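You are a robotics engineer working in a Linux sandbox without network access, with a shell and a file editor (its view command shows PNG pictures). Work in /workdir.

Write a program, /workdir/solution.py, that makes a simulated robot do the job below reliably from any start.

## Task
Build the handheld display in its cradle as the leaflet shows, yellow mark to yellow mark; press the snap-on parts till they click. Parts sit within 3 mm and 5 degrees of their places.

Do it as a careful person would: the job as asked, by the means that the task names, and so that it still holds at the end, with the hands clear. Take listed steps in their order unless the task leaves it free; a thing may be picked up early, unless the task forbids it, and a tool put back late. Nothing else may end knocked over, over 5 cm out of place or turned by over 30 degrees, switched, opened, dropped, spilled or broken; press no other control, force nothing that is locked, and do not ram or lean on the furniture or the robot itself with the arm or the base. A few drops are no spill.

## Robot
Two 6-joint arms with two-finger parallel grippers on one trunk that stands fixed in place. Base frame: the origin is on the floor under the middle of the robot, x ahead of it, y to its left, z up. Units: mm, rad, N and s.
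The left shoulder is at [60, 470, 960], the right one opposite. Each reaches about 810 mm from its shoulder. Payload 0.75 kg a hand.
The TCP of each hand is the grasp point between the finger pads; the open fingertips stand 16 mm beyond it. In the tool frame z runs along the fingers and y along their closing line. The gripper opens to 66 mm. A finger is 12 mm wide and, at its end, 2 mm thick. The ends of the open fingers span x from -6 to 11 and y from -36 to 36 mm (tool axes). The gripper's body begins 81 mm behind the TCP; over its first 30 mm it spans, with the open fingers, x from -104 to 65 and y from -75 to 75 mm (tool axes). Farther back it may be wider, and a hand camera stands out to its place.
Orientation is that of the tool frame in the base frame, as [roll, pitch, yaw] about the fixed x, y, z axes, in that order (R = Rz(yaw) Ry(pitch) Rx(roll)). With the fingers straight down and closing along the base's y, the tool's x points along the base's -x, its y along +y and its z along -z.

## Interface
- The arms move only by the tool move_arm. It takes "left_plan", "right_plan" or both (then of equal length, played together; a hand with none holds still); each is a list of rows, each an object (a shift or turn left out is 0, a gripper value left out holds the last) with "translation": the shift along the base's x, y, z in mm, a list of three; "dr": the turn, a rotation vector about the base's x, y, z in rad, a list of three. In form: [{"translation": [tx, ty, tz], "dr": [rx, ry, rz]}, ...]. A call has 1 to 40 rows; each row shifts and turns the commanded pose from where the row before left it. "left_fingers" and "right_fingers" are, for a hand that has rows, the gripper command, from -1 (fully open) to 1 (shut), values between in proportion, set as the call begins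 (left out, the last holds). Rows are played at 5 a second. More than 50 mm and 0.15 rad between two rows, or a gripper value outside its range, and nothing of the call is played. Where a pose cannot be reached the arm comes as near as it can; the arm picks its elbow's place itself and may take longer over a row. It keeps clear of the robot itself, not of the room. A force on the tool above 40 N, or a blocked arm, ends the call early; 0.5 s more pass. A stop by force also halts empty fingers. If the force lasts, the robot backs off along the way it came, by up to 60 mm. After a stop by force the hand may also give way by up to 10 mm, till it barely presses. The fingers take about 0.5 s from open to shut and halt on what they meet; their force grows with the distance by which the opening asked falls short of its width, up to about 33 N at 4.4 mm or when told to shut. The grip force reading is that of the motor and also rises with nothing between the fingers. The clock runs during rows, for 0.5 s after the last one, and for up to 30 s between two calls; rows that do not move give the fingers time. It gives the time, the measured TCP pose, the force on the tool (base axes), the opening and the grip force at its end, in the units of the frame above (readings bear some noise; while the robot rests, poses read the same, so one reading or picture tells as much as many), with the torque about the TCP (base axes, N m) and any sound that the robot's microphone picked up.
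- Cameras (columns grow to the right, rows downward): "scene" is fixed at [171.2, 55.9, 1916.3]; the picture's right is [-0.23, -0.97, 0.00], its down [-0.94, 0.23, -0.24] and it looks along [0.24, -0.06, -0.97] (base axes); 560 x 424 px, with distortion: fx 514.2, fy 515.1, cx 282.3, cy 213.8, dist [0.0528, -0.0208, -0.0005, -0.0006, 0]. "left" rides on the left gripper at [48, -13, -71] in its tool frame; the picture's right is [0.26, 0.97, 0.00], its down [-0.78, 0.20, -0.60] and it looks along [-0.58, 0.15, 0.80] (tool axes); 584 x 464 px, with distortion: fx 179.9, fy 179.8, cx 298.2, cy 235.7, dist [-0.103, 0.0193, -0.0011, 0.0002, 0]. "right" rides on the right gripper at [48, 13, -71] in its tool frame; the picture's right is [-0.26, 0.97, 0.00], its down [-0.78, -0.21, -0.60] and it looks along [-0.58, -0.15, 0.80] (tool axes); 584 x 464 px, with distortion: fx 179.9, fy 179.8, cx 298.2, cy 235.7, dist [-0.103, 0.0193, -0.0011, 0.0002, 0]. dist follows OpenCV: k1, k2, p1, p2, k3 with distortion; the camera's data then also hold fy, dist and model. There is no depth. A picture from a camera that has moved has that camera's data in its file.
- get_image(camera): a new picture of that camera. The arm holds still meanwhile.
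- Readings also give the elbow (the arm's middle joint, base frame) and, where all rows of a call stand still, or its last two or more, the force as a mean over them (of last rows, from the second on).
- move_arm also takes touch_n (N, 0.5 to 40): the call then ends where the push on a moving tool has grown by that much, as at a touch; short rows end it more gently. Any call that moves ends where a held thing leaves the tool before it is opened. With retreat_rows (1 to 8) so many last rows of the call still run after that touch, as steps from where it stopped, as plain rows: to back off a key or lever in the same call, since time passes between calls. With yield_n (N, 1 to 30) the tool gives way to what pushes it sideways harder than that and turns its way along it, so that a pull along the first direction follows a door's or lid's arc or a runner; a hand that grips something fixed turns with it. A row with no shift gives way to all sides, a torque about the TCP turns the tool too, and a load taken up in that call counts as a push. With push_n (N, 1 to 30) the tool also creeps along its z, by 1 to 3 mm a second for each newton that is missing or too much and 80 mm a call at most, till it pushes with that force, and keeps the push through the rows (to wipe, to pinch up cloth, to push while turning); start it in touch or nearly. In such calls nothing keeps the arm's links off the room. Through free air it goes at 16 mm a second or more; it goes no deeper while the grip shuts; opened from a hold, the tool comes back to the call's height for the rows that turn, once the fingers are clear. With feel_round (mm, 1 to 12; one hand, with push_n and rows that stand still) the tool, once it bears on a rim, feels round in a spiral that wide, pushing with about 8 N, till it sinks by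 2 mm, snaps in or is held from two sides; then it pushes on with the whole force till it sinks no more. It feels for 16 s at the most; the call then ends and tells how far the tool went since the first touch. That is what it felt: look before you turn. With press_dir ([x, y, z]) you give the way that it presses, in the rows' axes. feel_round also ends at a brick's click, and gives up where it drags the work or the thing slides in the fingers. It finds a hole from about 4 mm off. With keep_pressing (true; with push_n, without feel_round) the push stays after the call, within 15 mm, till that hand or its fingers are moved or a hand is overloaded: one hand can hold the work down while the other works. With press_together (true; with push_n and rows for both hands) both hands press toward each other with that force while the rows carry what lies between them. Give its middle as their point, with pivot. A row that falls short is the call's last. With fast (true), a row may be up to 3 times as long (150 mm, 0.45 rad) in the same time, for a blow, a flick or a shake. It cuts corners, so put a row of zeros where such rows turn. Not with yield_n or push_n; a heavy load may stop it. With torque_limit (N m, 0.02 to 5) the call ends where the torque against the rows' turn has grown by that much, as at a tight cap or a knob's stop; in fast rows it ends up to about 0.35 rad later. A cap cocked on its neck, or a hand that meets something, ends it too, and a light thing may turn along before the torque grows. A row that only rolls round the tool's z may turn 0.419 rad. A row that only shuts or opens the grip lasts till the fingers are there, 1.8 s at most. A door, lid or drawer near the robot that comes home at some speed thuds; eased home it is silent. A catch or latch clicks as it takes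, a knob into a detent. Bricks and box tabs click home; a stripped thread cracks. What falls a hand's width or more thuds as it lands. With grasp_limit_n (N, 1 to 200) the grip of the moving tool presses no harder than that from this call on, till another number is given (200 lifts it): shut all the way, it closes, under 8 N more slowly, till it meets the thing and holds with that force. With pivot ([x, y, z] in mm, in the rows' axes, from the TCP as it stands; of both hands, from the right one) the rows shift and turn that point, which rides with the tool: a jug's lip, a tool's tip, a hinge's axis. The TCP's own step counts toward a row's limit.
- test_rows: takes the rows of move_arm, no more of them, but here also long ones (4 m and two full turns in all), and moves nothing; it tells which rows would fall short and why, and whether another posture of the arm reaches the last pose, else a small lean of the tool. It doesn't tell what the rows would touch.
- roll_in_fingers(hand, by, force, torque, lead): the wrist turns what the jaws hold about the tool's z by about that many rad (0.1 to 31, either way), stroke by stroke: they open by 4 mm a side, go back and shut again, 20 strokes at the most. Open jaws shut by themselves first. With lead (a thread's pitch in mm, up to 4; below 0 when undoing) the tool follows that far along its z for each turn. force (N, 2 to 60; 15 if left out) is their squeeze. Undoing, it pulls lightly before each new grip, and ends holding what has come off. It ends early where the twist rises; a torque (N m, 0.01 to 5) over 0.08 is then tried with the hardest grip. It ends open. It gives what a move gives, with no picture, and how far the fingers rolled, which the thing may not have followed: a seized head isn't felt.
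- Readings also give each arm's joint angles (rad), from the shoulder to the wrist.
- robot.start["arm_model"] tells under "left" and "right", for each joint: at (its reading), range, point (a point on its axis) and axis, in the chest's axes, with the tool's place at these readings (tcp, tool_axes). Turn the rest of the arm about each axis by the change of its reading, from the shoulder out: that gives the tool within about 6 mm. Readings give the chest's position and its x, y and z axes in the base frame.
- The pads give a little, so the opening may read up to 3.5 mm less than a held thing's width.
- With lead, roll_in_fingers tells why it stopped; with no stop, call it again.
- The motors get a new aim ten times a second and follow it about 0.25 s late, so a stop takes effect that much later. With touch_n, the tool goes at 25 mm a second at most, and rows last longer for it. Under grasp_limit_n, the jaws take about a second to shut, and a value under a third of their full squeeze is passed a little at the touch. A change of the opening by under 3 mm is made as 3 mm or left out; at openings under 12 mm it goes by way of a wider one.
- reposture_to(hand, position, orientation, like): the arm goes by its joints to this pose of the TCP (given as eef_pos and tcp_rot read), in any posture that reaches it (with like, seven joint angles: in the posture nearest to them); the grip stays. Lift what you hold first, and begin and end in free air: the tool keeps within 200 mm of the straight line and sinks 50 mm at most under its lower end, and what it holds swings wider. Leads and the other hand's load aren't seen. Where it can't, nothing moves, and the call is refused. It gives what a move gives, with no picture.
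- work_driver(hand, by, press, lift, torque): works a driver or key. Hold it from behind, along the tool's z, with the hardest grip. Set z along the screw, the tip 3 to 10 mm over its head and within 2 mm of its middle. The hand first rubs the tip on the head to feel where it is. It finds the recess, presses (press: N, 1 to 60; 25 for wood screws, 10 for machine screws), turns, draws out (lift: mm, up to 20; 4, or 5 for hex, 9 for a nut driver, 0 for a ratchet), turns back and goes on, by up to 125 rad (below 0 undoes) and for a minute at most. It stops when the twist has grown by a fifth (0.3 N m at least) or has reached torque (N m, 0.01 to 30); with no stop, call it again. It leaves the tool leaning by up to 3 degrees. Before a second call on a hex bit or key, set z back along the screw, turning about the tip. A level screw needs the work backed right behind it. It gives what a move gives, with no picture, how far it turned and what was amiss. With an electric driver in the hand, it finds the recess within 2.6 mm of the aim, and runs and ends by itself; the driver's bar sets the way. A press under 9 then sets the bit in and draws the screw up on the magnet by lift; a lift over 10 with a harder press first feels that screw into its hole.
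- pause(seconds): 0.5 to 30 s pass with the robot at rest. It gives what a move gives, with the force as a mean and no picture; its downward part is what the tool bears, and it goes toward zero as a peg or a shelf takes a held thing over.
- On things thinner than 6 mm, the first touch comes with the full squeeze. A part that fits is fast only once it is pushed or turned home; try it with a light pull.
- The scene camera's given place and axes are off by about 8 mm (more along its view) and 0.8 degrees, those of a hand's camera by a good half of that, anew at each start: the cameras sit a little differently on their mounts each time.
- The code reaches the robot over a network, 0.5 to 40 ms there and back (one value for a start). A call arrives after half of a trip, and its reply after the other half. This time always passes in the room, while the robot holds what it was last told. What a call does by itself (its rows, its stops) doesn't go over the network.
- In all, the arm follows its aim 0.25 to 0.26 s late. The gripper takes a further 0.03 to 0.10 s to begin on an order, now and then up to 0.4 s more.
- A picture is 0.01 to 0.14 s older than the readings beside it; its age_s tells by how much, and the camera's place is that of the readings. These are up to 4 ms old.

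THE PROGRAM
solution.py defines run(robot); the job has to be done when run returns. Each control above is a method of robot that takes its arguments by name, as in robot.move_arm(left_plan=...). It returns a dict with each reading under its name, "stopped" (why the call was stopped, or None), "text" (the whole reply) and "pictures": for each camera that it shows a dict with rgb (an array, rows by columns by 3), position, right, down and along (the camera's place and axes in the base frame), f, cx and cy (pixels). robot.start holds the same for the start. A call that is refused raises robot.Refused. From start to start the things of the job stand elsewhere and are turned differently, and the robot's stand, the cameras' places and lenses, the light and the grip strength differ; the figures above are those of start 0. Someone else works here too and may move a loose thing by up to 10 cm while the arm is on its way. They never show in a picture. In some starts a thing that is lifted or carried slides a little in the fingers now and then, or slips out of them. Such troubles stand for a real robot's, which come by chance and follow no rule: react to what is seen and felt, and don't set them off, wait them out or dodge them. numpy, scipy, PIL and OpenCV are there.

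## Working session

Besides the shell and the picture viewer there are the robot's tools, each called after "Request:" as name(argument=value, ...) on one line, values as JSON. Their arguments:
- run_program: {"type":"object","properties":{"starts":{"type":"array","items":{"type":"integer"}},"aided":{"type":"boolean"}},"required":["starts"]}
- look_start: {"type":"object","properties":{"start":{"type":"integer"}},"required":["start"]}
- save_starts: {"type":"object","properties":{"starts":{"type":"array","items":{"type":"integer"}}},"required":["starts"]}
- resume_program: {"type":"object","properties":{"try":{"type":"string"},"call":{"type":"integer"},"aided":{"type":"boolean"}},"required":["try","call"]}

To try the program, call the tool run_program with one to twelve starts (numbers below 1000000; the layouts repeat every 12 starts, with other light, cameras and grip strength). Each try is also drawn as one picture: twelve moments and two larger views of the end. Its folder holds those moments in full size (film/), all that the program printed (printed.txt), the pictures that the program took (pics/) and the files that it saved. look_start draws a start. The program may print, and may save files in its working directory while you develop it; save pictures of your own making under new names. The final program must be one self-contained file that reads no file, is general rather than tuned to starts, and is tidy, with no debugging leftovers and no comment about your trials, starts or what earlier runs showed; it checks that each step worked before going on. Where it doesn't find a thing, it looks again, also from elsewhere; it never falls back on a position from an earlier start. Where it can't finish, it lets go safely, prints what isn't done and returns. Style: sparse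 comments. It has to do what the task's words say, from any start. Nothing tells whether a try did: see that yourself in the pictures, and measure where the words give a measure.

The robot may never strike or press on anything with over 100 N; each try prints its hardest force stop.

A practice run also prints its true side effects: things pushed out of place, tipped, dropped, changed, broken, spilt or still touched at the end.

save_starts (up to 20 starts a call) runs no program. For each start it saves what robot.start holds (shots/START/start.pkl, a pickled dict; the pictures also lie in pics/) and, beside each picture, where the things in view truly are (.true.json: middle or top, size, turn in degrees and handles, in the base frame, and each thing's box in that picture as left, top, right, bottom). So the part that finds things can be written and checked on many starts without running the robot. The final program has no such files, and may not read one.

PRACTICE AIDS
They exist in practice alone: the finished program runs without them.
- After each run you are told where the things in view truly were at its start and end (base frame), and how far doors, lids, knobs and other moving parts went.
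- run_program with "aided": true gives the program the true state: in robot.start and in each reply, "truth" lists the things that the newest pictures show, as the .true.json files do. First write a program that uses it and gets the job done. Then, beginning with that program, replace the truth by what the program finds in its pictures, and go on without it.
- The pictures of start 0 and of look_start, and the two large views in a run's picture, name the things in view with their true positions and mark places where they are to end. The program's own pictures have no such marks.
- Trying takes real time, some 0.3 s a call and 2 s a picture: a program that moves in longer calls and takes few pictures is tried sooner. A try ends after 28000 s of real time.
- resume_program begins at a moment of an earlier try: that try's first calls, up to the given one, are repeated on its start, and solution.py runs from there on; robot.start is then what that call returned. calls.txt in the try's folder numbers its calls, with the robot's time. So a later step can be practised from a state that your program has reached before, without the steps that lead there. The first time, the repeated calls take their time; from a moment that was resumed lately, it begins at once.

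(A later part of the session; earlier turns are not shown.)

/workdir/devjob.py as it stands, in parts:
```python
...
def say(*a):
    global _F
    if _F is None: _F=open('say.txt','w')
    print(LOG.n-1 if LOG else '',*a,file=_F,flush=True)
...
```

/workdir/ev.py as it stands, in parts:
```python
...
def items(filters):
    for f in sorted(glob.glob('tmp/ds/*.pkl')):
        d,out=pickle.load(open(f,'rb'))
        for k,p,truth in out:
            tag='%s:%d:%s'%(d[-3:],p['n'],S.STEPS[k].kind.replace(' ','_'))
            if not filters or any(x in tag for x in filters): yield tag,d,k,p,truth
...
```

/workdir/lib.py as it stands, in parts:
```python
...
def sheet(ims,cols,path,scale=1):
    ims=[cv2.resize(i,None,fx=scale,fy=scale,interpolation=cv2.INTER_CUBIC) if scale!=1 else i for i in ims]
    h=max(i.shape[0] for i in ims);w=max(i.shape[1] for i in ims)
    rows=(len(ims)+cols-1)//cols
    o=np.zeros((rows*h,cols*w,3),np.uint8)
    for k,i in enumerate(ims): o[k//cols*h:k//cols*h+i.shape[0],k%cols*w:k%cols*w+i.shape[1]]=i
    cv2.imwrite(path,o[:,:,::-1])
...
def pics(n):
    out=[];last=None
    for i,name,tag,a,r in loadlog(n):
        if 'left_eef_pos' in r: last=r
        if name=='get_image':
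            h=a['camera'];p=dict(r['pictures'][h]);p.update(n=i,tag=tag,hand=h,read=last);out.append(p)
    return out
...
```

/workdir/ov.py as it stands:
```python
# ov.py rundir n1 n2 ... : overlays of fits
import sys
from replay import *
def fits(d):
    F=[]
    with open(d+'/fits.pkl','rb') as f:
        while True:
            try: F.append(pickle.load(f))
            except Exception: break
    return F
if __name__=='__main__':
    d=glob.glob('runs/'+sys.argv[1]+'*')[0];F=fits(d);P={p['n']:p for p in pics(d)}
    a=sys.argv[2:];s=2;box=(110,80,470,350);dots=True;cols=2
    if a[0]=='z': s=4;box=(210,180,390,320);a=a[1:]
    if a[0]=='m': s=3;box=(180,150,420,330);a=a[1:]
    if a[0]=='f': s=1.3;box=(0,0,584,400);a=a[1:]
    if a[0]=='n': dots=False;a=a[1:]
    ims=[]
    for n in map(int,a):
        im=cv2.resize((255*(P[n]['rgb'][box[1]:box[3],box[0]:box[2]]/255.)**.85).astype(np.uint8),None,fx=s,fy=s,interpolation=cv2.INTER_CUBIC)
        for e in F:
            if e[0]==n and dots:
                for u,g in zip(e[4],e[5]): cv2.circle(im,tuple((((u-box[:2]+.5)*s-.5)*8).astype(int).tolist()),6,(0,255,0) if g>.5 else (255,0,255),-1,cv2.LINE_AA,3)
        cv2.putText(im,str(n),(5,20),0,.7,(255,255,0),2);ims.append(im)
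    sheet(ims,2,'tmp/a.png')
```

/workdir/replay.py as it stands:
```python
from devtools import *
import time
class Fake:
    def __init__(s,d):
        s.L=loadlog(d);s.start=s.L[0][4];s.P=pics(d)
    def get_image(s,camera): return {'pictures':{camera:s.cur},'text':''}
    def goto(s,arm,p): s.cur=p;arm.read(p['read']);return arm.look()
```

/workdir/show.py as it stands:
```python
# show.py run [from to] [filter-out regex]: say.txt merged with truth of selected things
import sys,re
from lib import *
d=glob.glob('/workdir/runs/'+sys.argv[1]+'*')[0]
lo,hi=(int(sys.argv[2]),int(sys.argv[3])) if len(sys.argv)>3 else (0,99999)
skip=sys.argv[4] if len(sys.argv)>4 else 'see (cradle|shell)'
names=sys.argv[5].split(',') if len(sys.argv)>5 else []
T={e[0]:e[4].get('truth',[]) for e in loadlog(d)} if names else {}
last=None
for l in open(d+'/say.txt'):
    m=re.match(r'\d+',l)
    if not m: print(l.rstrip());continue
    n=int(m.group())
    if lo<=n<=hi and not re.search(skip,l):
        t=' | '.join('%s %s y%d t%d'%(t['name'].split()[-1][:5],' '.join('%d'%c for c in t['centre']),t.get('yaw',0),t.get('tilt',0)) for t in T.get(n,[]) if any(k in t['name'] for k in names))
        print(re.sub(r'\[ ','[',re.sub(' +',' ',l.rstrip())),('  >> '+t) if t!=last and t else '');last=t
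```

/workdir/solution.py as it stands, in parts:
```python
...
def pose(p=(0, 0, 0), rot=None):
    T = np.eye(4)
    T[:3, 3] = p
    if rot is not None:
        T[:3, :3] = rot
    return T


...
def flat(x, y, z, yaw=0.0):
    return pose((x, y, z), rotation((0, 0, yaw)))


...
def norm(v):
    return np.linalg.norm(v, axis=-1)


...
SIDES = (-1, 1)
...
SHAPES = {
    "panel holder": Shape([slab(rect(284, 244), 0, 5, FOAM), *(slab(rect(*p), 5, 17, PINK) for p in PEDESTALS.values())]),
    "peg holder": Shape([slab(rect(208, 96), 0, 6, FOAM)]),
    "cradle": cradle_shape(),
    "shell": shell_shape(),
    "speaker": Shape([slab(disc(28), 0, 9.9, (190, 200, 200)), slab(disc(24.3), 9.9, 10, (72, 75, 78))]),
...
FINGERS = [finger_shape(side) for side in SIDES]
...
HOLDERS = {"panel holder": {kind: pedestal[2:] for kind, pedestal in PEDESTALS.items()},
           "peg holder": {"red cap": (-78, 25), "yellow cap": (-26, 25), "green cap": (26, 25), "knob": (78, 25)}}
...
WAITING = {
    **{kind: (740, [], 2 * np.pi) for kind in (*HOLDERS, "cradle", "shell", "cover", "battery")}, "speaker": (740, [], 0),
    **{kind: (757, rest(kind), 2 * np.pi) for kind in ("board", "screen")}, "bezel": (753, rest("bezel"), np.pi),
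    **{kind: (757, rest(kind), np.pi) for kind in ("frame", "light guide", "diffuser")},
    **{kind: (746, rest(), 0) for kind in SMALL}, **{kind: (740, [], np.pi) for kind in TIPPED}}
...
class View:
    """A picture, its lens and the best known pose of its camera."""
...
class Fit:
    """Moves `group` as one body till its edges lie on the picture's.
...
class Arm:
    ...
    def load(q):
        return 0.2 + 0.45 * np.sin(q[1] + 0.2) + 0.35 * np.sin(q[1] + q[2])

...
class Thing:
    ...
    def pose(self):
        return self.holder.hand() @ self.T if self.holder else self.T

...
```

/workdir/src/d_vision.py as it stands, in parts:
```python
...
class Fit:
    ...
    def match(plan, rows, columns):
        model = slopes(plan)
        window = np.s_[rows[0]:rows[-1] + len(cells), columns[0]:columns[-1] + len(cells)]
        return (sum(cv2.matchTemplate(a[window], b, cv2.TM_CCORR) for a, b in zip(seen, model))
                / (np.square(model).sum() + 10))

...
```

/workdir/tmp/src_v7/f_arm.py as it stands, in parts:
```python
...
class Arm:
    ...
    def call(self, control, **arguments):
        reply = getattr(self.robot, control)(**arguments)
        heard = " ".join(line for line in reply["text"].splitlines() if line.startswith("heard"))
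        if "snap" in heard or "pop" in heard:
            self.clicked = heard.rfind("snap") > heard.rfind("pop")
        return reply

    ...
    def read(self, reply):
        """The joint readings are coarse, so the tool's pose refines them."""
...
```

View /workdir/tmp/a.png

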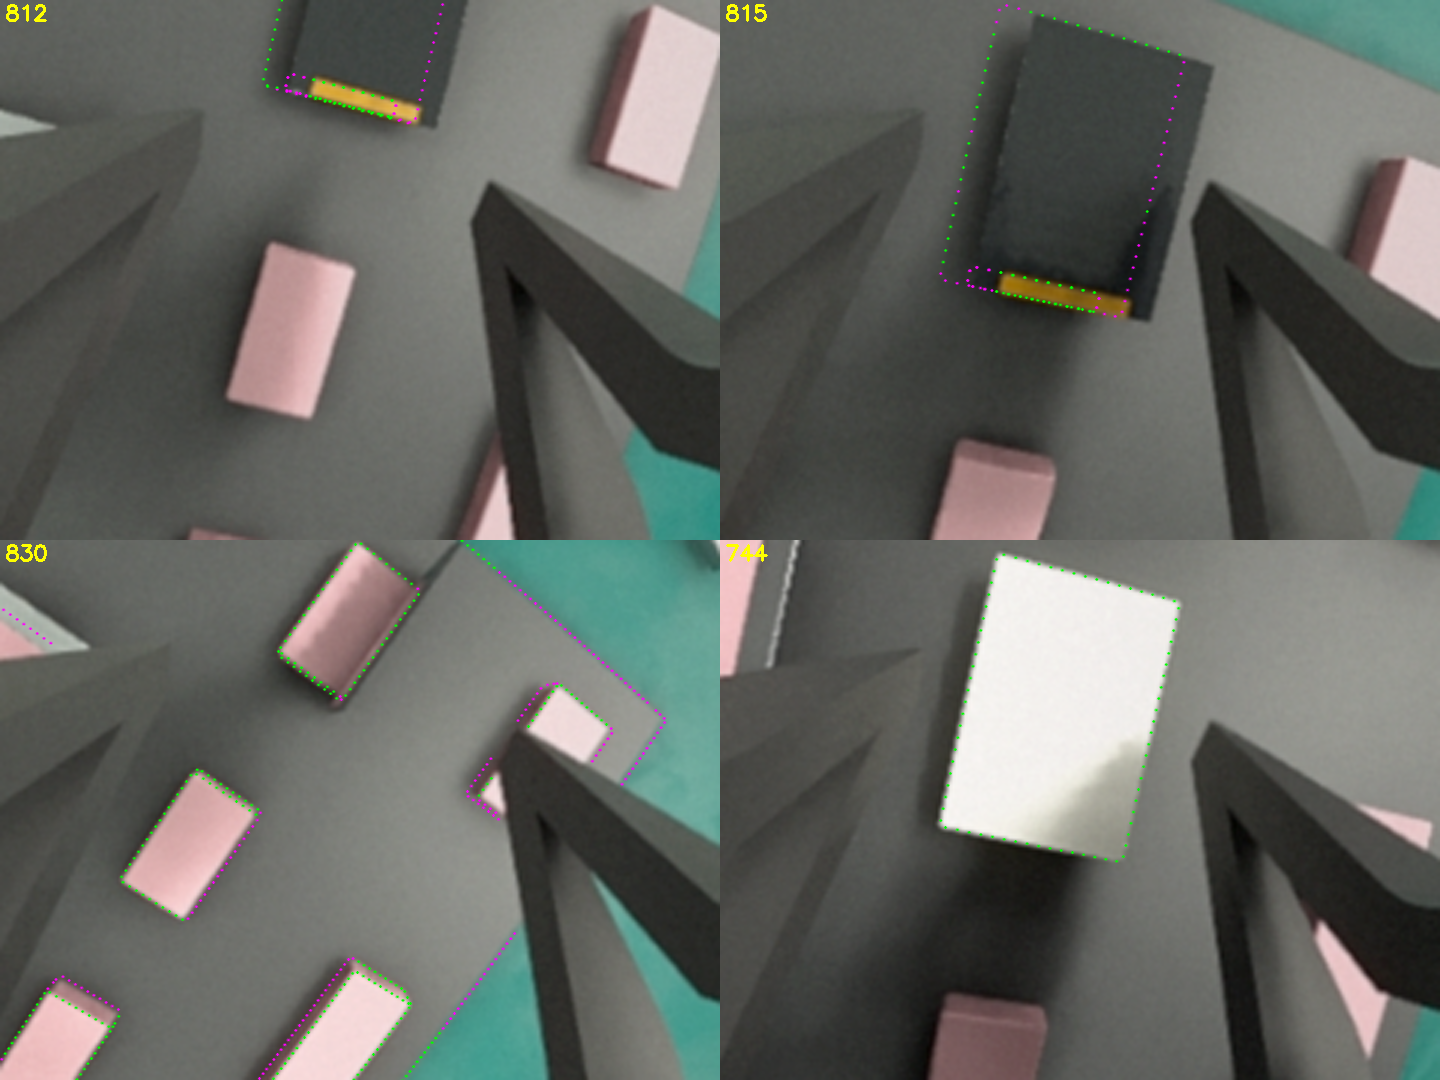

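```bash
cd /workdir && cat > t64.py <<'E'
import re,glob,collections,numpy as np
D=collections.defaultdict(list)
for d in sorted(glob.glob('runs/03[4-9]*')+glob.glob('runs/040*')):
    try: T=open(d+'/say.txt').read().split('\n')
    except Exception: continue
    kind=None;fresh=False
    for l in T:
        if 'CHECKPOINT' in l: fresh=True;c=0
        if 'gripped' in l or 'TROUBLE' in l: fresh=False
        if m:=re.match(r'(\d+) ([a-z][a-z ]+) (left|right) \[',l): kind=m.group(2)
        if fresh and kind and (m:=re.match(r'(\d+) +see %s (OK|NO) (\S+)'%kind,l)):
            D[kind].append((float(m.group(3)),d[-3:]+':'+m.group(1)+('' if m.group(2)=='OK' else 'NO')))
for k,v in D.items():
    v.sort();print(k,len(v),np.percentile([x[0] for x in v],[10,25,50,75]),v[:7])
E
python3 t64.py
```

```text
shell 46 [0.485 0.51  0.53  0.54 ] [(0.06, '157:50NO'), (0.1, '160:50NO'), (0.48, '154:50'), (0.48, '154:53'), (0.48, '158:50'), (0.49, '149:53'), (0.5, '145:53')]
speaker 47 [0.802 0.835 0.86  0.87 ] [(0.03, '136:87NO'), (0.04, '143:141NO'), (0.76, '147:87'), (0.77, '158:102'), (0.79, '140:94'), (0.81, '147:90'), (0.82, '156:95')]
battery 45 [0.79 0.83 0.85 0.86] [(0.06, '151:159NO'), (0.75, '157:242'), (0.75, '162:184'), (0.79, '149:161'), (0.79, '159:220'), (0.79, '163:164'), (0.8, '152:152')]
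spacer 183 [0.882 0.91  0.93  0.94 ] [(0.21, '161:557NO'), (0.82, '147:254'), (0.82, '147:295'), (0.83, '147:338'), (0.85, '149:294'), (0.85, '153:770'), (0.86, '157:373')]
board 46 [0.68 0.7  0.72 0.75] [(0.65, '145:382'), (0.67, '136:443'), (0.67, '154:516'), (0.68, '143:456'), (0.68, '149:591'), (0.68, '154:513'), (0.68, '157:543')]
frame 40 [0.819  0.8575 0.88   0.8925] [(0.77, '148:465'), (0.81, '136:474'), (0.81, '145:417'), (0.81, '154:566'), (0.82, '153:903'), (0.84, '143:492'), (0.84, '153:900')]
light guide 40 [0.9  0.93 0.94 0.96] [(0.87, '154:623'), (0.89, '157:639'), (0.9, '136:538'), (0.9, '144:502'), (0.9, '144:522'), (0.91, '144:505'), (0.91, '159:583')]
diffuser 37 [0.9  0.92 0.94 0.96] [(0.28, '160:1474NO'), (0.31, '159:1020NO'), (0.36, '149:950NO'), (0.9, '136:604'), (0.9, '144:581'), (0.9, '144:594'), (0.91, '144:584')]
screen 36 [0.66  0.78  0.845 0.86 ] [(0.51, '160:1569'), (0.55, '157:812'), (0.56, '157:815'), (0.61, '159:1092'), (0.71, '154:760'), (0.74, '144:648'), (0.74, '160:1572')]
bezel 32 [0.541 0.6   0.645 0.695] [(0.28, '161:1484NO'), (0.35, '159:1228NO'), (0.54, '148:743'), (0.54, '157:1128'), (0.55, '156:814'), (0.57, '146:957'), (0.58, '155:881')]
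cover 32 [0.68   0.6875 0.715  0.7425] [(0.63, '143:816'), (0.64, '153:1326'), (0.66, '163:992'), (0.68, '136:800'), (0.68, '149:1312'), (0.68, '155:986'), (0.68, '159:1366')]
red cap 32 [0.86 0.87 0.89 0.9 ] [(0.79, '149:1423'), (0.84, '142:923'), (0.84, '157:1330'), (0.86, '143:884'), (0.86, '155:1050'), (0.87, '140:830'), (0.87, '156:971')]
yellow cap 32 [0.811 0.86  0.89  0.91 ] [(0.77, '157:1405'), (0.78, '149:1503'), (0.81, '162:1384'), (0.81, '163:1177'), (0.82, '153:1537'), (0.83, '143:943'), (0.84, '146:1141')]
green cap 30 [0.85   0.86   0.88   0.8975] [(0.82, '159:1568'), (0.83, '156:1094'), (0.85, '136:975'), (0.85, '149:1583'), (0.86, '155:1192'), (0.86, '156:1091'), (0.86, '157:1607')]
knob 28 [0.    0.345 0.605 0.7  ] [(0.0, '136:1062NO'), (0.0, '140:1010NO'), (0.0, '142:1204NO'), (0.0, '143:1064NO'), (0.0, '146:1269NO'), (0.0, '149:1630NO'), (0.0, '163:1317NO')]
```

```bash
cd /workdir && cat > ov2.py <<'E'
# ov2.py [z|m|f] [n] RUN:call[:kind] ...
import sys
from ov import *
a=sys.argv[1:];s=2;box=(110,60,470,330);dots=True;C={}
if a[0]=='z': s=4;box=(210,180,390,320);a=a[1:]
if a[0]=='m': s=2;box=(170,110,430,330);a=a[1:]
if a[0]=='f': s=1.2;box=(0,0,584,400);a=a[1:]
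if a[0]=='n': dots=False;a=a[1:]
ims=[]
for x in a:
    r,n,*k=x.split(':');n=int(n);d=sorted(glob.glob('runs/*'+r))[-1] if len(r)==3 else glob.glob('runs/'+r+'*')[0]
    if d not in C: C={d:(fits(d),{p['n']:p for p in pics(d)})}
    F,P=C[d];n=min(m for m in P if m>=n)
    im=cv2.resize((255*(P[n]['rgb'][box[1]:box[3],box[0]:box[2]]/255.)**.85).astype(np.uint8),None,fx=s,fy=s,interpolation=cv2.INTER_CUBIC)
    for e in F:
        if e[0]==n and dots and (not k or k[0] in e[2]):
            for u,g in zip(e[4],e[5]): cv2.circle(im,tuple((((u-box[:2]+.5)*s-.5)*8).astype(int).tolist()),6,(0,255,0) if g>.5 else (255,0,255),-1,cv2.LINE_AA,3)
    cv2.putText(im,r[-3:]+':'+str(n),(5,20),0,.7,(255,255,0),2);ims.append(im)
sheet(ims,3 if s*(box[2]-box[0])<600 else 2,'tmp/a.png')
E
python3 ov2.py m 160:1569 160:1572 160:1474 159:1092 159:1228 159:1020 161:1484 157:1128 156:814; for r in 160:1565:1573 159:1088:1096 159:1224:1260 161:1480:1520; do IFS=: read a b c <<< $r; python3 show.py 040_start$a $b $c 'see (cradle|shell|board|frame)|nudge' screen,bezel | cut -c1-220; echo; done; grep -n "^[0-9]* screen \[\|^[0-9]* bezel \[" runs/040_start1{57,59,60,61}/say.txt
```

```text
1565 see diffuser OK 0.92 n9 s0 [0. -0.1 -0. -0. 0. -0.2]   >> scree 564 201 758 y-85 t0 | bezel 646 295 756 y-88 t0
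1565 left True [-0. -0. -0. -0. 0. -0.1] 
1565 CHECKPOINT 11 
1565 screen left [30. 0. 0. 0.] 
1569 see screen OK 0.51 n146 s5 [6.9 2.2 0.1 0.1 0.2 -7.6] 
1572 see screen OK 0.74 n153 s163 [0.4 -7.1 -0.6 0.3 0.2 -6. ] 

1088 see diffuser OK 0.93 n18 s2 [0. -0.6 -0.2 -0.1 -0. -0.1]   >> scree 470 245 758 y-108 t0 | bezel 568 306 756 y-109 t8
1088 left True [-0. -0.3 -0. -0. -0. 0. ] 
1088 CHECKPOINT 11 
1088 screen left [33. 0. 0. 0.] 
1092 see screen OK 0.61 n146 s4 [5.8 3.8 0.2 0. -0.3 -15.3] 
1095 see screen OK 0.78 n153 s68 [0.3 -4.5 -0.3 0.3 -0.6 -0. ] 

1224 see screen OK 0.75 n130 s2 [-0.2 -0.3 -0.7 -0.2 -0.2 -3.2]   >> scree 500 10 779 y-90 t0 | bezel 568 306 756 y-109 t8
1224 left True [-0.1 -0.1 -0.1 -0. 0. -1.9] 
1224 RESULT ok 11 screen [('ck screen', [500.0, 10.0, 779.0], -90.0, 0)] 
1224 CHECKPOINT 12 
1224 bezel left [30. 0. 180. 0.] 
1228 see bezel NO 0.35 n238 s0 [7.5 -3.8 0.3 0.4 0.3 -28.3] 
1228 TROUBLE the bezel is not where it was 
1234 see panel holder OK 0.50 n683 s9 [0.2 -1.5 -0.4 2.8 1.7 -7. ] 
1234 sight [(0.42, [566.0, 308.0, 753.0], 'bezel'), (0.41, [566.0, 308.0, 754.0], 'bezel'), (0.12, [583.0, 302.0, 753.0], 'bezel')] 
1237 see panel holder OK 0.39 n484 s2 [0.3 0.3 0.2 2.9 1.7 1.8] 
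1237 sight [(0.32, [565.0, 308.0, 753.0], 'bezel'), (0.32, [565.0, 308.0, 753.0], 'bezel'), (0.12, [583.0, 301.0, 753.0], 'bezel')] 
1243 see panel holder OK 0.47 n508 s10 [-0.1 1.9 0.1 -0. -1.1 4.9] 
1243 sight [(0.31, [565.0, 309.0, 753.0], 'bezel'), (0.31, [565.0, 309.0, 754.0], 'bezel'), (0.31, [565.0, 309.0, 753.0], 'bezel')] 
1248 sight [(0.71, [566.0, 308.0, 754.0], 'bezel'), (0.71, [567.0, 310.0, 752.0], 'bezel'), (0.7, [566.0, 309.0, 753.0], 'bezel')] 
1253 see panel holder OK 0.63 n683 s3 [-0.2 0.3 -0. 4.2 0.9 -5.3] 
1253 sight [] 
1258 see panel holder OK 0.50 n692 s3 [0.2 0.2 0.1 2. 0.5 -5.8] 
1258 sight [(0.71, [566.0, 308.0, 752.0], 'bezel'), (0.13, [383.0, 280.0, 754.0], 'bezel'), (0.11, [376.0, 267.0, 751.0], 'bezel')] 

1480 see screen OK 0.75 n103 s4 [-0.6 -0.6 -0.4 0.2 -0. 2.3]   >> scree 500 10 779 y-90 t0 | bezel 410 13 743 y2 t0
1480 left True [-0.3 -0.3 -0.1 0. 0. 1.5] 
1480 CHECKPOINT 12 
1480 bezel left [30. 0. 180. 0.] 
1484 see bezel NO 0.28 n270 s0 [8.8 -3.7 0.8 -0.2 0.1 -9.4] 
1484 TROUBLE the bezel is not where it was 
1490 see panel holder OK 0.46 n740 s8 [0.9 0.4 -0.2 2.4 -1.5 9.9] 
1490 sight [(0.19, [679.0, 218.0, 753.0], 'bezel'), (0.09, [706.0, 205.0, 740.0], 'bezel')] 
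1494 sight [] 
1500 see panel holder OK 0.47 n543 s8 [0.6 1.6 0.3 -1.1 -1.3 5.8] 
1500 sight [(0.69, [405.0, 14.0, 740.0], 'bezel'), (0.68, [405.0, 14.0, 740.0], 'bezel'), (0.4, [417.0, 27.0, 752.0], 'bezel')] 
1504 sight [(0.81, [407.0, 14.0, 740.0], 'bezel'), (0.81, [407.0, 14.0, 740.0], 'bezel'), (0.09, [494.0, 9.0, 777.0], 'bezel')] 
1504 adopt bezel 0.81 [406.8 14.2 739.6] 3 1 
1505 see bezel OK 0.90 n223 s0 [-0.1 -0.3 0.6 -6.5 -0.7 1.6] 
1505 retrieve bezel right 9.0 50.4 (3, -1.5) 14 0.0 32.0 False 4.2 
1512 see bezel OK 0.90 n283 s4 [0.2 0.3 -0.2 19. 26. -7.2] 
1515 see bezel OK 0.83 n234 s1 [0. 0.2 -0.4 12.5 -1.8 0.1] 

runs/040_start157/say.txt:25:46 bezel [578.4 345.7 753. ] 105 0.68
runs/040_start157/say.txt:27:46 screen [521.3 235.7 757. ] -72 0.66
runs/040_start159/say.txt:24:46 bezel [581.7 309.8 753. ] 70 0.76
runs/040_start159/say.txt:25:46 screen [470.3 252.3 757. ] -107 0.72
runs/040_start160/say.txt:29:46 bezel [639.9 302.7 753. ] 92 0.7
runs/040_start160/say.txt:30:46 screen [561.8 209.3 757. ] -85 0.69
runs/040_start161/say.txt:23:46 bezel [515.1 251.4 753. ] 90 0.82
runs/040_start161/say.txt:26:46 screen [429.1 160.  757. ] -87 0.67
```

View /workdir/tmp/a.png

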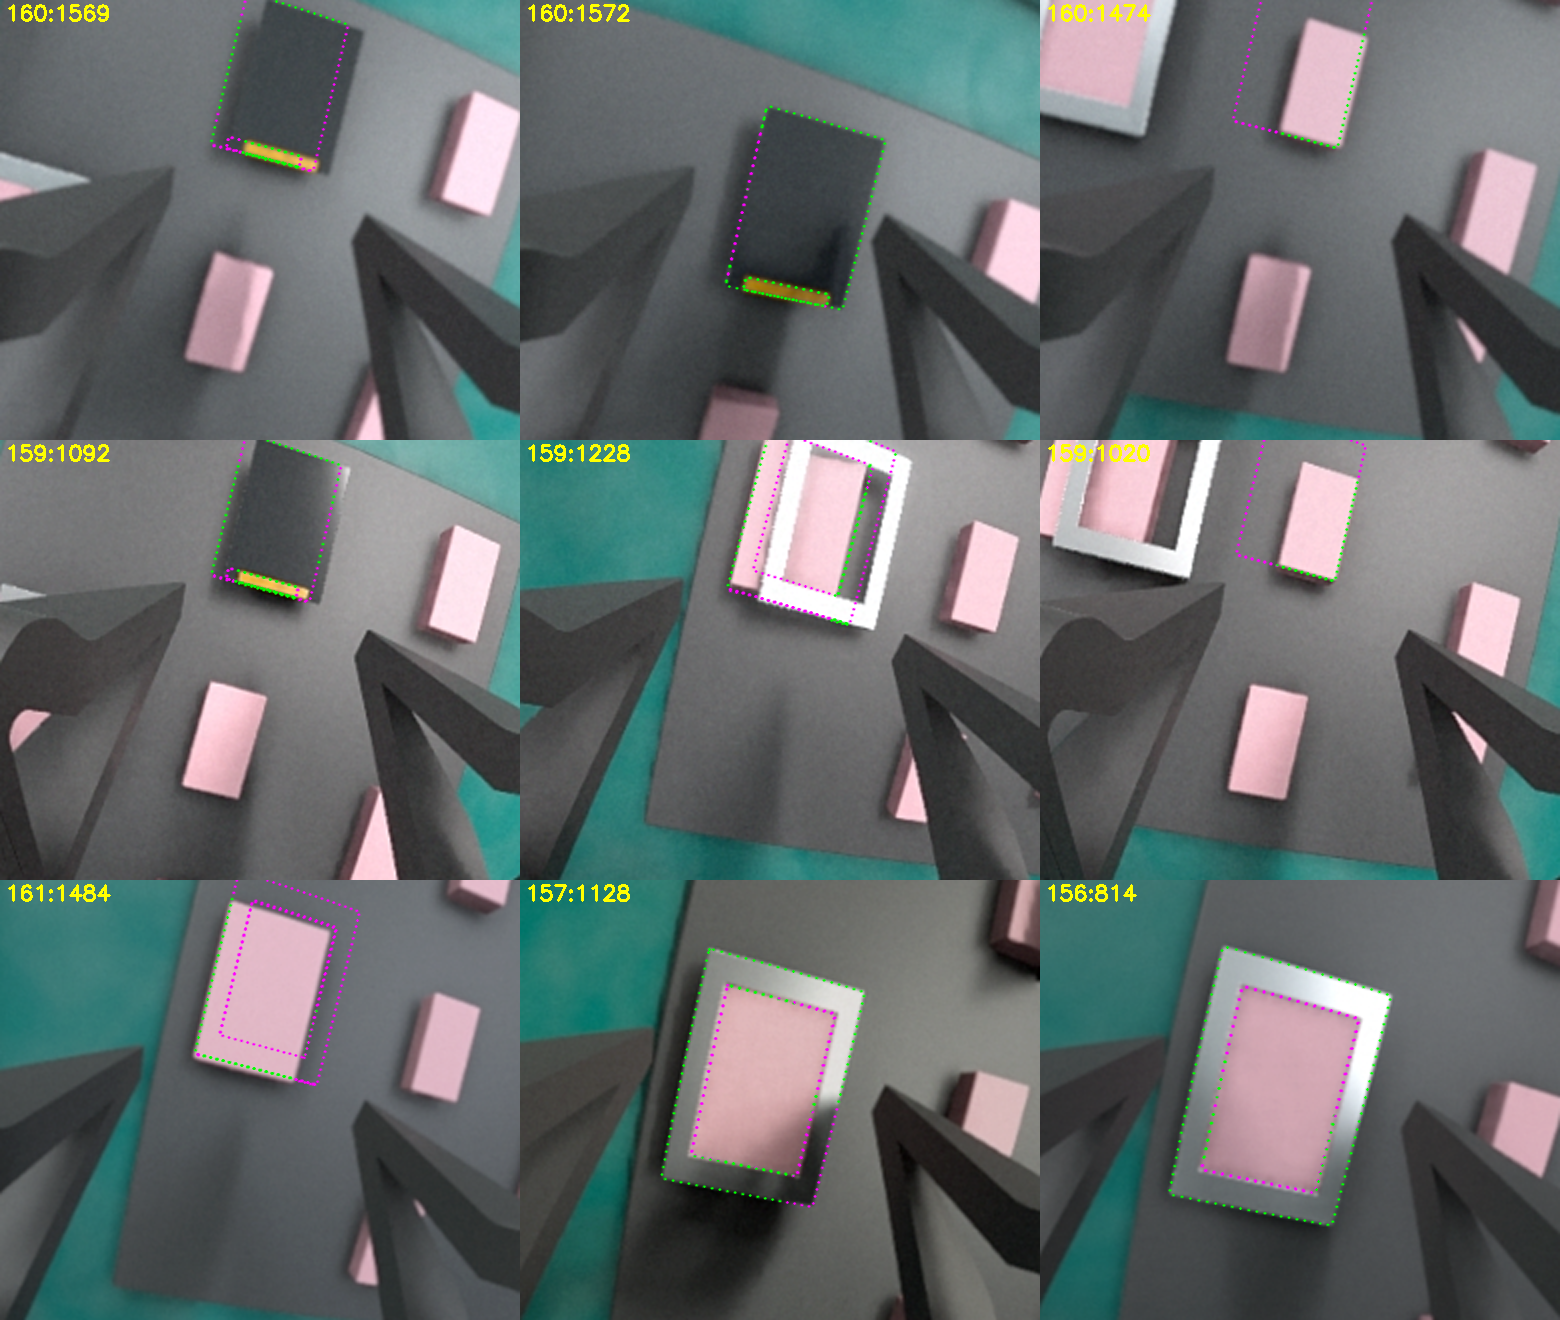

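```bash
cd /workdir && cat replay.py | head -40; cat > t65.py <<'E'
# fits of waiting things from disturbed seeds
from ov import *
import re,solution as S,sys
from solution import *
out=[]
for d in sorted(glob.glob('runs/034*')+glob.glob('runs/039*')+glob.glob('runs/040*')):
    T=open(d+'/say.txt').read().split('\n');want=[]
    kind=None;fresh=False
    for l in T:
        if 'CHECKPOINT' in l: fresh=True
        if 'gripped' in l or 'TROUBLE' in l: fresh=False
        if m:=re.match(r'(\d+) ([a-z][a-z ]+) (left|right) \[',l): kind=m.group(2)
        if fresh and kind and (m:=re.match(r'(\d+) +see %s (OK) (\S+)'%kind,l)): want.append((int(m.group(1)),kind))
    F={(e[0],e[2]):e for e in fits(d)};P={p['n']:p for p in pics(d)}
    seen=collections.Counter() if 0 else {}
    for n,kind in want:
        seen[kind]=seen.get(kind,0)+1
        if seen[kind]>2 or kind in('green cap','yellow cap'): continue
        e=F[n,kind];p=P[n]
        out.append((d[-3:],n,kind,{k:p[k] for k in p if k in('rgb','f','fy','cx','cy','dist','position','right','down','along')},e[6],e[7],e[8],e[9],e[10]))
pickle.dump(out,open('tmp/waiting.pkl','wb'));print(len(out))
E
python3 t65.py
```

```text
from devtools import *
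import time
class Fake:
    def __init__(s,d):
        s.L=loadlog(d);s.start=s.L[0][4];s.P=pics(d)
    def get_image(s,camera): return {'pictures':{camera:s.cur},'text':''}
    def goto(s,arm,p): s.cur=p;arm.read(p['read']);return arm.look()
478
```

```bash
cd /workdir && cat > t66.py <<'E'
import pickle,sys,collections
from solution import *
from multiprocessing import Pool
D=pickle.load(open('tmp/waiting.pkl','rb'))
def one(a):
    tag,n,kind,p,cam,frame,hand,op,things=a
    v=View(p);v.T=cam;fing=[(s,hand@pose((0,side*op/2,0))) for side,s in zip(SIDES,FINGERS)]
    shape=SHAPES[kind];period=WAITING[kind][2];rng=np.random.default_rng(n)
    rest_=[(SHAPES[k],T) for k,T in things if norm(T[:2,3]-frame[:2,3])>10 and k not in HOLDERS]
    sig=np.array([4.6,4.6,1,0.007,0.007,0.085 if period else 1e-3])
    def fit(T,sig): return Fit(v,[(shape,T)],T,np.diag(sig**2),[*rest_,*fing,*((s,T@U) for s,U in WAITING[kind][1])])
    def multi(T):
        f=fit(T,sig)
        if f.score<0.8:
            f=max([f]+[fit(T@flat(*d,0),sig*[.45,.45,1,1,1,.5]) for d in 5.5*np.r_[np.eye(2),-np.eye(2)]],key=lambda f:f.score)
        return f
    def after(T):
        f=fit(T,sig)
        if f.score<0.8:
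            f=max([f]+[fit(f.frame@flat(*d,0),sig*[.45,.45,1,1,1,.3]) for d in 6*np.r_[np.eye(2),-np.eye(2)]],key=lambda f:f.score)
        return f
    ref=after(frame);res=[]
    for _ in range(3):
        T=ref.frame@flat(*rng.normal(0,3.5,2),0,rng.normal(0,.015)*bool(period))
        res.append([norm((g(T).frame-ref.frame)[:2,3])>2 for g in(lambda T:fit(T,sig),multi,after)])
    return tag,n,kind,norm((ref.frame-frame)[:2,3]),ref.score,np.sum(res,0)
if __name__=='__main__':
    C=collections.defaultdict(lambda:np.zeros(4,int))
    with Pool(2) as P:
        for tag,n,kind,off,sc,r in P.imap(one,[a for a in D if not sys.argv[1:] or a[2] in sys.argv[1:]]):
            C[kind]+=np.r_[3,r]
            if off>2 or r.any(): print(tag,n,kind,'off %.1f score %.2f'%(off,sc),r,flush=True)
    print(dict(C))
E
time python3 t66.py
```

```text
143 755 bezel off 0.2 score 0.68 [1 1 0]
153 1653 knob off 0.0 score 0.69 [2 1 0]
157 812 screen off 6.7 score 0.88 [0 0 0]
157 815 screen off 7.0 score 0.84 [2 0 0]
157 1671 knob off 0.1 score 0.66 [1 0 0]
159 1092 screen off 4.5 score 0.81 [1 0 0]
159 1095 screen off 0.0 score 0.78 [2 1 0]
160 277 spacer off 0.1 score 0.94 [1 0 0]
160 1569 screen off 7.0 score 0.79 [0 0 0]
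160 1572 screen off 0.1 score 0.78 [3 0 0]
161 1965 knob off 8.4 score 0.00 [2 2 2]
162 1589 knob off 0.0 score 0.65 [3 0 1]
Still running in the background as job /tmp/bash_jobs.1000/7bc5c3cc2905 (pid 13059).
```

```bash
cd /workdir && python3 show.py 040_start156 885 970 'see (cradle|shell|board|frame)|nudge' cover,shell | cut -c1-260; echo; python3 show.py 040_start161 545 900 'see (cradle|shell|board|frame|panel|peg)|nudge|sight \[\]' spacer,bezel | cut -c1-300
```

```text
887 see cover OK 0.76 n382 s0 [-0.1 -0.1 0.1 -0.4 1.8 3.1]   >> shell 500 -11 762 y-90 t0 | cover 379 -4 822 y-90 t0
891 DROPPED cover [499.4 -20.1 837. ] [500.4 -20.3 825.3]   >> shell 500 -11 762 y-90 t0 | cover 455 -5 775 y-79 t44
891 TROUBLE harness drop 
898 sight [(0.69, [463.0, -8.0, 767.0], 'cover'), (0.69, [463.0, -8.0, 767.0], 'cover'), (0.69, [463.0, -8.0, 767.0], 'cover')] 
902 sight [(0.7, [463.0, -8.0, 767.0], 'cover'), (0.7, [463.0, -8.0, 767.0], 'cover'), (0.7, [463.0, -8.0, 767.0], 'cover')] 
902 adopt cover 0.7 [463.4 -7.6 766.6] -77 43 
903 see cover OK 0.73 n314 s2 [0.1 3. 1. 3.1 2.1 -3.1] 
903 cover right [21. 0. 180. 180.] 
904 TROUBLE a pose is out of reach 
909 sight [(0.69, [463.0, -8.0, 767.0], 'cover'), (0.69, [463.0, -8.0, 767.0], 'cover'), (0.69, [463.0, -8.0, 767.0], 'cover')] 
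913 sight [(0.69, [464.0, -8.0, 767.0], 'cover'), (0.69, [464.0, -8.0, 767.0], 'cover'), (0.69, [464.0, -8.0, 767.0], 'cover')] 
913 adopt cover 0.69 [463.5 -7.6 766.6] -77 43 
914 see cover OK 0.73 n317 s3 [-0.4 3.3 1.5 6.2 1.7 -3.1] 
914 cover right [21. 0. 180. 180.] 
915 TROUBLE a pose is out of reach 
919 sight [(0.69, [463.0, -8.0, 766.0], 'cover'), (0.69, [463.0, -8.0, 767.0], 'cover'), (0.69, [463.0, -8.0, 766.0], 'cover')] 
922 sight [(0.68, [463.0, -8.0, 767.0], 'cover'), (0.68, [463.0, -8.0, 766.0], 'cover'), (0.68, [463.0, -8.0, 766.0], 'cover')] 
922 adopt cover 0.68 [463.3 -7.6 766.5] -77 43 
923 see cover OK 0.73 n318 s0 [0.9 -0.2 0.5 0.6 -0.6 1.1] 
923 cover right [21. 0. 180. 180.] 
924 TROUBLE a pose is out of reach 
929 sight [(0.7, [463.0, -7.0, 767.0], 'cover'), (0.7, [463.0, -7.0, 767.0], 'cover'), (0.7, [463.0, -7.0, 767.0], 'cover')] 
933 sight [(0.68, [463.0, -8.0, 767.0], 'cover'), (0.68, [463.0, -8.0, 767.0], 'cover'), (0.68, [463.0, -8.0, 767.0], 'cover')] 
933 adopt cover 0.68 [463.4 -7.7 766.7] -77 43 
934 see cover OK 0.74 n317 s3 [-1.3 3.1 2. 7. 2.7 -0.7] 
934 cover right [21. 0. 180. 180.] 
935 TROUBLE a pose is out of reach 
939 sight [(0.69, [463.0, -8.0, 766.0], 'cover'), (0.69, [463.0, -8.0, 766.0], 'cover'), (0.69, [463.0, -8.0, 766.0], 'cover')] 
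942 sight [(0.68, [463.0, -8.0, 767.0], 'cover'), (0.68, [463.0, -8.0, 767.0], 'cover'), (0.68, [463.0, -8.0, 767.0], 'cover')] 
942 adopt cover 0.68 [463.3 -7.6 766.6] -77 43 
943 see cover OK 0.72 n321 s0 [1. -0.3 0.5 0.8 0.3 -0.4] 
943 cover right [21. 0. 180. 180.] 
944 TROUBLE a pose is out of reach 
949 sight [(0.69, [463.0, -8.0, 767.0], 'cover'), (0.69, [463.0, -8.0, 767.0], 'cover'), (0.69, [463.0, -8.0, 766.0], 'cover')] 
953 sight [(0.7, [463.0, -8.0, 767.0], 'cover'), (0.7, [463.0, -8.0, 767.0], 'cover'), (0.7, [463.0, -8.0, 767.0], 'cover')] 
953 adopt cover 0.7 [463.3 -7.8 766.7] -77 43 
954 see cover OK 0.73 n316 s2 [-1.2 2.5 1.8 5.9 2. -0.5] 
954 cover right [21. 0. 180. 180.] 
955 TROUBLE a pose is out of reach 
959 sight [(0.69, [463.0, -8.0, 766.0], 'cover'), (0.69, [463.0, -8.0, 767.0], 'cover'), (0.69, [463.0, -8.0, 766.0], 'cover')] 
962 sight [(0.7, [463.0, -8.0, 766.0], 'cover'), (0.7, [463.0, -8.0, 766.0], 'cover'), (0.7, [463.0, -8.0, 766.0], 'cover')] 
962 adopt cover 0.7 [463.3 -7.8 766.4] -77 43 
963 see cover OK 0.74 n325 s0 [0.9 0.1 0.3 2.8 -0.5 0.2] 
963 cover right [21. 0. 180. 180.] 
964 TROUBLE a pose is out of reach 
964 RESULT FAIL 13 cover [('ont cover', [455.0, -5.0, 775.0], -79.0, 44)] 
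964 CHECKPOINT 14 
964 red cap right [30. 0. 45. 150.] 
968 see red cap OK 0.91 n28 s0 [-1.7 0.3 -0.3 -0.1 0.3 -0. ] 

547 down [-0.6 0.5 7.3 1.9 7.5 4.2]   >> space 515 49 760 y-98 t180 | space 486 49 760 y41 t180 | space 485 -71 768 y-43 t1 | space 658 -405 752 y-74 t0 | bezel 520 250 756 y-90 t0
552 see spacer OK 0.95 n20 s0 [-0.1 0. 0.1 -0. -0.1 -0. ]   >> space 515 49 760 y-98 t180 | space 486 49 760 y41 t180 | space 485 -70 760 y-47 t0 | space 658 -405 752 y-74 t0 | bezel 520 250 756 y-90 t0
552 left True [-0.1 0. 0. -0. -0. -0. ] 
552 CHECKPOINT 6 
552 spacer left [36. 0. 315. 15.] 
557 see spacer NO 0.21 n43 s0 [1.3 -1.1 0.1 -0.6 0.5 -0.2] 
557 TROUBLE the spacer is not where it was 
563 sight [(0.31, [542.0, 224.0, 757.0], 'tipped spacer'), (0.23, [545.0, 225.0, 758.0], 'tipped spacer'), (0.14, [548.0, 80.0, 749.0], 'tipped spacer')] 
567 sight [(0.3, [503.0, 223.0, 758.0], 'tipped spacer'), (0.3, [503.0, 224.0, 758.0], 'tipped spacer'), (0.28, [516.0, 223.0, 758.0], 'tipped spacer')] 
573 sight [(0.09, [710.0, 178.0, 746.0], 'spacer'), (0.09, [729.0, 185.0, 740.0], 'tipped spacer'), (0.08, [716.0, 181.0, 740.0], 'spacer')] 
583 sight [(0.19, [368.0, 257.0, 759.0], 'tipped spacer'), (0.16, [366.0, 256.0, 759.0], 'tipped spacer')] 
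588 sight [(0.18, [366.0, 333.0, 759.0], 'tipped spacer'), (0.18, [361.0, 333.0, 759.0], 'tipped spacer'), (0.13, [365.0, 341.0, 759.0], 'tipped spacer')] 
593 sight [(0.39, [537.0, 286.0, 758.0], 'tipped spacer'), (0.37, [539.0, 285.0, 758.0], 'tipped spacer'), (0.22, [540.0, 232.0, 758.0], 'tipped spacer')] 
597 sight [(0.39, [502.0, 283.0, 758.0], 'tipped spacer'), (0.35, [502.0, 283.0, 758.0], 'tipped spacer'), (0.33, [501.0, 226.0, 757.0], 'tipped spacer')] 
603 sight [(0.4, [537.0, 222.0, 758.0], 'tipped spacer'), (0.31, [501.0, 221.0, 758.0], 'tipped spacer'), (0.24, [497.0, 242.0, 757.0], 'tipped spacer')] 
607 sight [(0.12, [452.0, 80.0, 749.0], 'tipped spacer'), (0.12, [434.0, 154.0, 759.0], 'tipped spacer'), (0.12, [432.0, 157.0, 759.0], 'tipped spacer')] 
607 adopt tipped spacer 0.39 [501.6 282.5 758. ] 2 0 
612 see tipped spacer OK 0.47 n34 s3 [-3.4 -0.3 0.2 -0. -0.1 -39.4] 
612 retrieve tipped spacer left 2.3 12.095375649711567 (3, np.float64(2.5476878248557835)) 14 0.0 38.0 True 9.5 
618 see tipped spacer OK 0.46 n45 s17 [-5.3 -0.8 -0.9 -0.3 0.5 -15.2] 
621 see tipped spacer OK 0.66 n48 s10 [2.4 -0.7 -0.2 0.1 -1.7 -14. ] 
632 STOP stopped in row 1 (left hand): the force on the tool passed its limit at 40 N (the readings are from after the   >> space 515 49 760 y-98 t180 | space 486 49 760 y41 t180 | space 485 -70 760 y-47 t0 | space 658 -405 752 y-74 t0 | bezel 512 249 766 y-94 t39
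632 gripped 10.7 0.0 [-0.7 0.3 1.9] 
634 put down [376.7 9.1 759.3] [-0. -0.8 -0.6]   >> space 515 49 760 y-98 t180 | space 486 49 760 y41 t180 | space 485 -70 760 y-47 t0 | space 658 -405 752 y-74 t0 | bezel 513 249 757 y-95 t6
638 DROPPED tipped spacer [478.6 272.7 872.5] [449.1 237.1 867.4] 
638 TROUBLE harness drop 
644 sight [(0.39, [487.0, 222.0, 745.0], 'tipped spacer'), (0.33, [487.0, 222.0, 745.0], 'spacer'), (0.32, [487.0, 221.0, 745.0], 'spacer')] 
648 sight [(0.4, [487.0, 220.0, 745.0], 'tipped spacer'), (0.39, [487.0, 220.0, 745.0], 'tipped spacer'), (0.28, [529.0, 229.0, 757.0], 'tipped spacer')] 
653 sight [(0.15, [680.0, 162.0, 740.0], 'tipped spacer'), (0.12, [679.0, 162.0, 740.0], 'tipped spacer'), (0.12, [675.0, 188.0, 740.0], 'tipped spacer')] 
659 sight [(0.4, [487.0, 222.0, 745.0], 'tipped spacer'), (0.3, [501.0, 221.0, 758.0], 'tipped spacer'), (0.28, [501.0, 220.0, 758.0], 'tipped spacer')] 
664 sight [(0.33, [488.0, 223.0, 745.0], 'tipped spacer'), (0.32, [488.0, 229.0, 745.0], 'spacer'), (0.18, [529.0, 272.0, 758.0], 'tipped spacer')] 
669 sight [(0.51, [487.0, 222.0, 745.0], 'tipped spacer'), (0.49, [488.0, 222.0, 745.0], 'tipped spacer'), (0.32, [487.0, 222.0, 745.0], 'spacer')] 
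674 sight [(0.23, [492.0, 282.0, 758.0], 'spacer'), (0.22, [369.0, 257.0, 759.0], 'tipped spacer'), (0.22, [369.0, 257.0, 759.0], 'tipped spacer')] 
679 sight [(0.2, [365.0, 355.0, 759.0], 'tipped spacer'), (0.18, [367.0, 332.0, 759.0], 'tipped spacer'), (0.16, [366.0, 343.0, 759.0], 'tipped spacer')] 
679 adopt tipped spacer 0.4 [487.1 220.3 745. ] 174 0 
683 see tipped spacer OK 0.75 n20 s0 [-0. 0.1 0.3 -0. -0.3 29.8] 
683 retrieve tipped spacer left 21.0 12.095375649711567 (3, np.float64(2.5476878248557835)) 14 200.0 32.0 False 4.5 
689 see tipped spacer OK 0.52 n34 s1 [0.1 -0.7 -0. -0. -0.2 11.8] 
692 see tipped spacer OK 0.66 n23 s1 [-0.1 0.5 -0. -0. 0.2 -4.4] 
702 gripped 0.0 23.0 [-6.7 2.3 6.9]   >> space 515 49 760 y-98 t180 | space 486 49 760 y41 t180 | space 485 -70 760 y-47 t0 | space 658 -405 752 y-74 t0 | bezel 505 252 769 y-81 t37
702 TROUBLE the spacer is not in the fingers 
703 retrieve cover right 5.2 58.0 (3, 8) 14 180.0 32.0 False 14.0   >> space 515 49 760 y-98 t180 | space 486 49 760 y41 t180 | space 485 -70 760 y-47 t0 | space 658 -405 752 y-74 t0 | bezel 510 252 757 y-89 t7
709 see cover OK 0.84 n381 s0 [0.4 0.5 -0.3 -1.1 -1.8 -3.2] 
712 see cover OK 0.85 n393 s2 [0. -0.1 -1. -1.8 -0.7 -1. ] 
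724 gripped 57.1 22.4 [3.3 -1.3 6.1] 
725 put down [440.4 -238.9 761.5] [-0.1 0.5 -0.8] 
741 sight [(0.38, [488.0, 221.0, 745.0], 'tipped spacer'), (0.38, [488.0, 222.0, 745.0], 'tipped spacer'), (0.2, [528.0, 226.0, 757.0], 'tipped spacer')] 
745 sight [(0.33, [488.0, 222.0, 745.0], 'tipped spacer'), (0.32, [488.0, 222.0, 745.0], 'tipped spacer'), (0.32, [488.0, 222.0, 745.0], 'tipped spacer')] 
751 sight [(0.28, [486.0, 282.0, 745.0], 'spacer'), (0.21, [486.0, 223.0, 745.0], 'tipped spacer'), (0.18, [439.0, 182.0, 759.0], 'tipped spacer')] 
755 sight [(0.25, [487.0, 221.0, 745.0], 'tipped spacer'), (0.23, [486.0, 220.0, 745.0], 'tipped spacer'), (0.19, [511.0, 226.0, 757.0], 'tipped spacer')] 
761 sight [(0.21, [528.0, 263.0, 757.0], 'tipped spacer'), (0.19, [527.0, 237.0, 757.0], 'tipped spacer'), (0.16, [526.0, 220.0, 757.0], 'tipped spacer')] 
766 sight [(0.29, [486.0, 225.0, 745.0], 'tipped spacer'), (0.25, [483.0, 279.0, 745.0], 'tipped spacer'), (0.22, [529.0, 223.0, 757.0], 'tipped spacer')] 
771 sight [(0.45, [485.0, 282.0, 745.0], 'tipped spacer'), (0.38, [486.0, 282.0, 745.0], 'tipped spacer'), (0.26, [501.0, 284.0, 757.0], 'tipped spacer')] 
775 sight [(0.51, [485.0, 281.0, 745.0], 'tipped spacer'), (0.35, [503.0, 283.0, 758.0], 'tipped spacer'), (0.29, [486.0, 219.0, 745.0], 'tipped spacer')] 
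775 adopt tipped spacer 0.51 [484.8 281.4 744.9] 90 0 
779 see tipped spacer OK 0.63 n22 s0 [0.8 -0. 0. -0. 0.1 14.9] 
779 retrieve tipped spacer left 13.3 13.0 (3, np.float64(2.5476878248557835)) 14 250.00000000000003 12.0 False 9.5 
785 see tipped spacer OK 0.74 n35 s1 [-0.3 -0.6 -0. 0. 1.3 26.3] 
788 see tipped spacer OK 0.68 n21 s1 [0.1 0.7 -0. -0. 0.2 -1.1] 
797 gripped 9.3 19.3 [-5.3 4.3 11.4]   >> space 515 49 760 y-98 t180 | space 486 49 760 y41 t180 | space 485 -70 760 y-47 t0 | space 658 -405 752 y-74 t0 | bezel 508 248 761 y-94 t32
798 STOP stopped in row 4 (left hand): the held thing left the tool; the commanded pose is now the measured one   >> space 515 49 760 y-98 t180 | space 486 49 760 y41 t180 | space 485 -70 760 y-47 t0 | space 658 -405 752 y-74 t0 | bezel 512 247 757 y-92 t6
798 TROUBLE the part slipped from the fingers 
806 sight [(0.44, [488.0, 216.0, 745.0], 'tipped spacer'), (0.32, [489.0, 277.0, 745.0], 'spacer'), (0.27, [487.0, 218.0, 746.0], 'spacer')] 
810 sight [(0.43, [489.0, 217.0, 745.0], 'tipped spacer'), (0.42, [489.0, 217.0, 745.0], 'tipped spacer'), (0.28, [529.0, 232.0, 757.0], 'tipped spacer')] 
816 sight [(0.36, [524.0, 218.0, 758.0], 'tipped spacer'), (0.28, [488.0, 218.0, 745.0], 'tipped spacer'), (0.27, [502.0, 219.0, 758.0], 'tipped spacer')] 
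819 sight [(0.34, [504.0, 219.0, 758.0], 'tipped spacer'), (0.3, [488.0, 217.0, 745.0], 'tipped spacer'), (0.3, [488.0, 218.0, 745.0], 'tipped spacer')] 
825 sight [(0.33, [489.0, 274.0, 745.0], 'spacer'), (0.25, [488.0, 219.0, 745.0], 'spacer'), (0.2, [529.0, 227.0, 757.0], 'tipped spacer')] 
830 sight [(0.52, [487.0, 219.0, 745.0], 'tipped spacer'), (0.48, [488.0, 219.0, 745.0], 'tipped spacer'), (0.48, [488.0, 219.0, 745.0], 'tipped spacer')] 
834 sight [(0.29, [488.0, 216.0, 745.0], 'tipped spacer'), (0.28, [488.0, 216.0, 745.0], 'tipped spacer'), (0.27, [488.0, 217.0, 745.0], 'tipped spacer')] 
840 sight [(0.35, [490.0, 278.0, 745.0], 'tipped spacer'), (0.27, [529.0, 278.0, 757.0], 'tipped spacer'), (0.26, [529.0, 254.0, 757.0], 'tipped spacer')] 
840 adopt tipped spacer 0.43 [488.6 217.3 745.2] 176 0 
844 see tipped spacer OK 0.72 n22 s0 [0.3 0.5 0.1 -0. -0.3 26.3] 
844 retrieve tipped spacer left 23.3 12.095375649711567 (3, np.float64(2.5476878248557835)) 14 180.0 32.0 True 1.7 
850 see tipped spacer OK 0.52 n38 s0 [0.2 0.1 0.1 0.1 0.4 -19. ] 
853 see tipped spacer OK 0.61 n24 s0 [0.1 0. -0. -0. 0.1 14.9] 
860 gripped 0.0 13.3 [-2.9 3.7 9.2]   >> space 515 49 760 y-98 t180 | space 486 49 760 y41 t180 | space 485 -70 760 y-47 t0 | space 658 -405 752 y-74 t0 | bezel 510 247 762 y-91 t33
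860 TROUBLE the spacer is not in the fingers 
867 sight [(0.32, [487.0, 217.0, 745.0], 'tipped spacer'), (0.24, [527.0, 232.0, 757.0], 'tipped spacer'), (0.2, [529.0, 256.0, 757.0], 'tipped spacer')]   >> space 515 49 760 y-98 t180 | space 486 49 760 y41 t180 | space 485 -70 760 y-47 t0 | space 658 -405 752 y-74 t0 | bezel 510 247 757 y-90 t7
870 sight [(0.32, [487.0, 216.0, 745.0], 'tipped spacer'), (0.31, [487.0, 216.0, 745.0], 'tipped spacer'), (0.31, [487.0, 216.0, 745.0], 'tipped spacer')] 
875 sight [(0.33, [523.0, 215.0, 745.0], 'tipped spacer'), (0.29, [503.0, 219.0, 758.0], 'tipped spacer'), (0.28, [503.0, 219.0, 758.0], 'tipped spacer')] 
881 sight [(0.35, [487.0, 218.0, 745.0], 'tipped spacer'), (0.34, [487.0, 218.0, 745.0], 'tipped spacer'), (0.28, [486.0, 277.0, 745.0], 'spacer')] 
885 sight [(0.26, [502.0, 221.0, 757.0], 'tipped spacer'), (0.22, [486.0, 216.0, 745.0], 'tipped spacer'), (0.22, [486.0, 216.0, 745.0], 'tipped spacer')] 
891 sight [(0.29, [486.0, 280.0, 745.0], 'tipped spacer'), (0.2, [527.0, 225.0, 757.0], 'tipped spacer'), (0.16, [526.0, 270.0, 757.0], 'tipped spacer')] 
896 sight [(0.47, [487.0, 280.0, 745.0], 'tipped spacer'), (0.36, [486.0, 219.0, 745.0], 'tipped spacer'), (0.35, [487.0, 218.0, 745.0], 'tipped spacer')] 
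```

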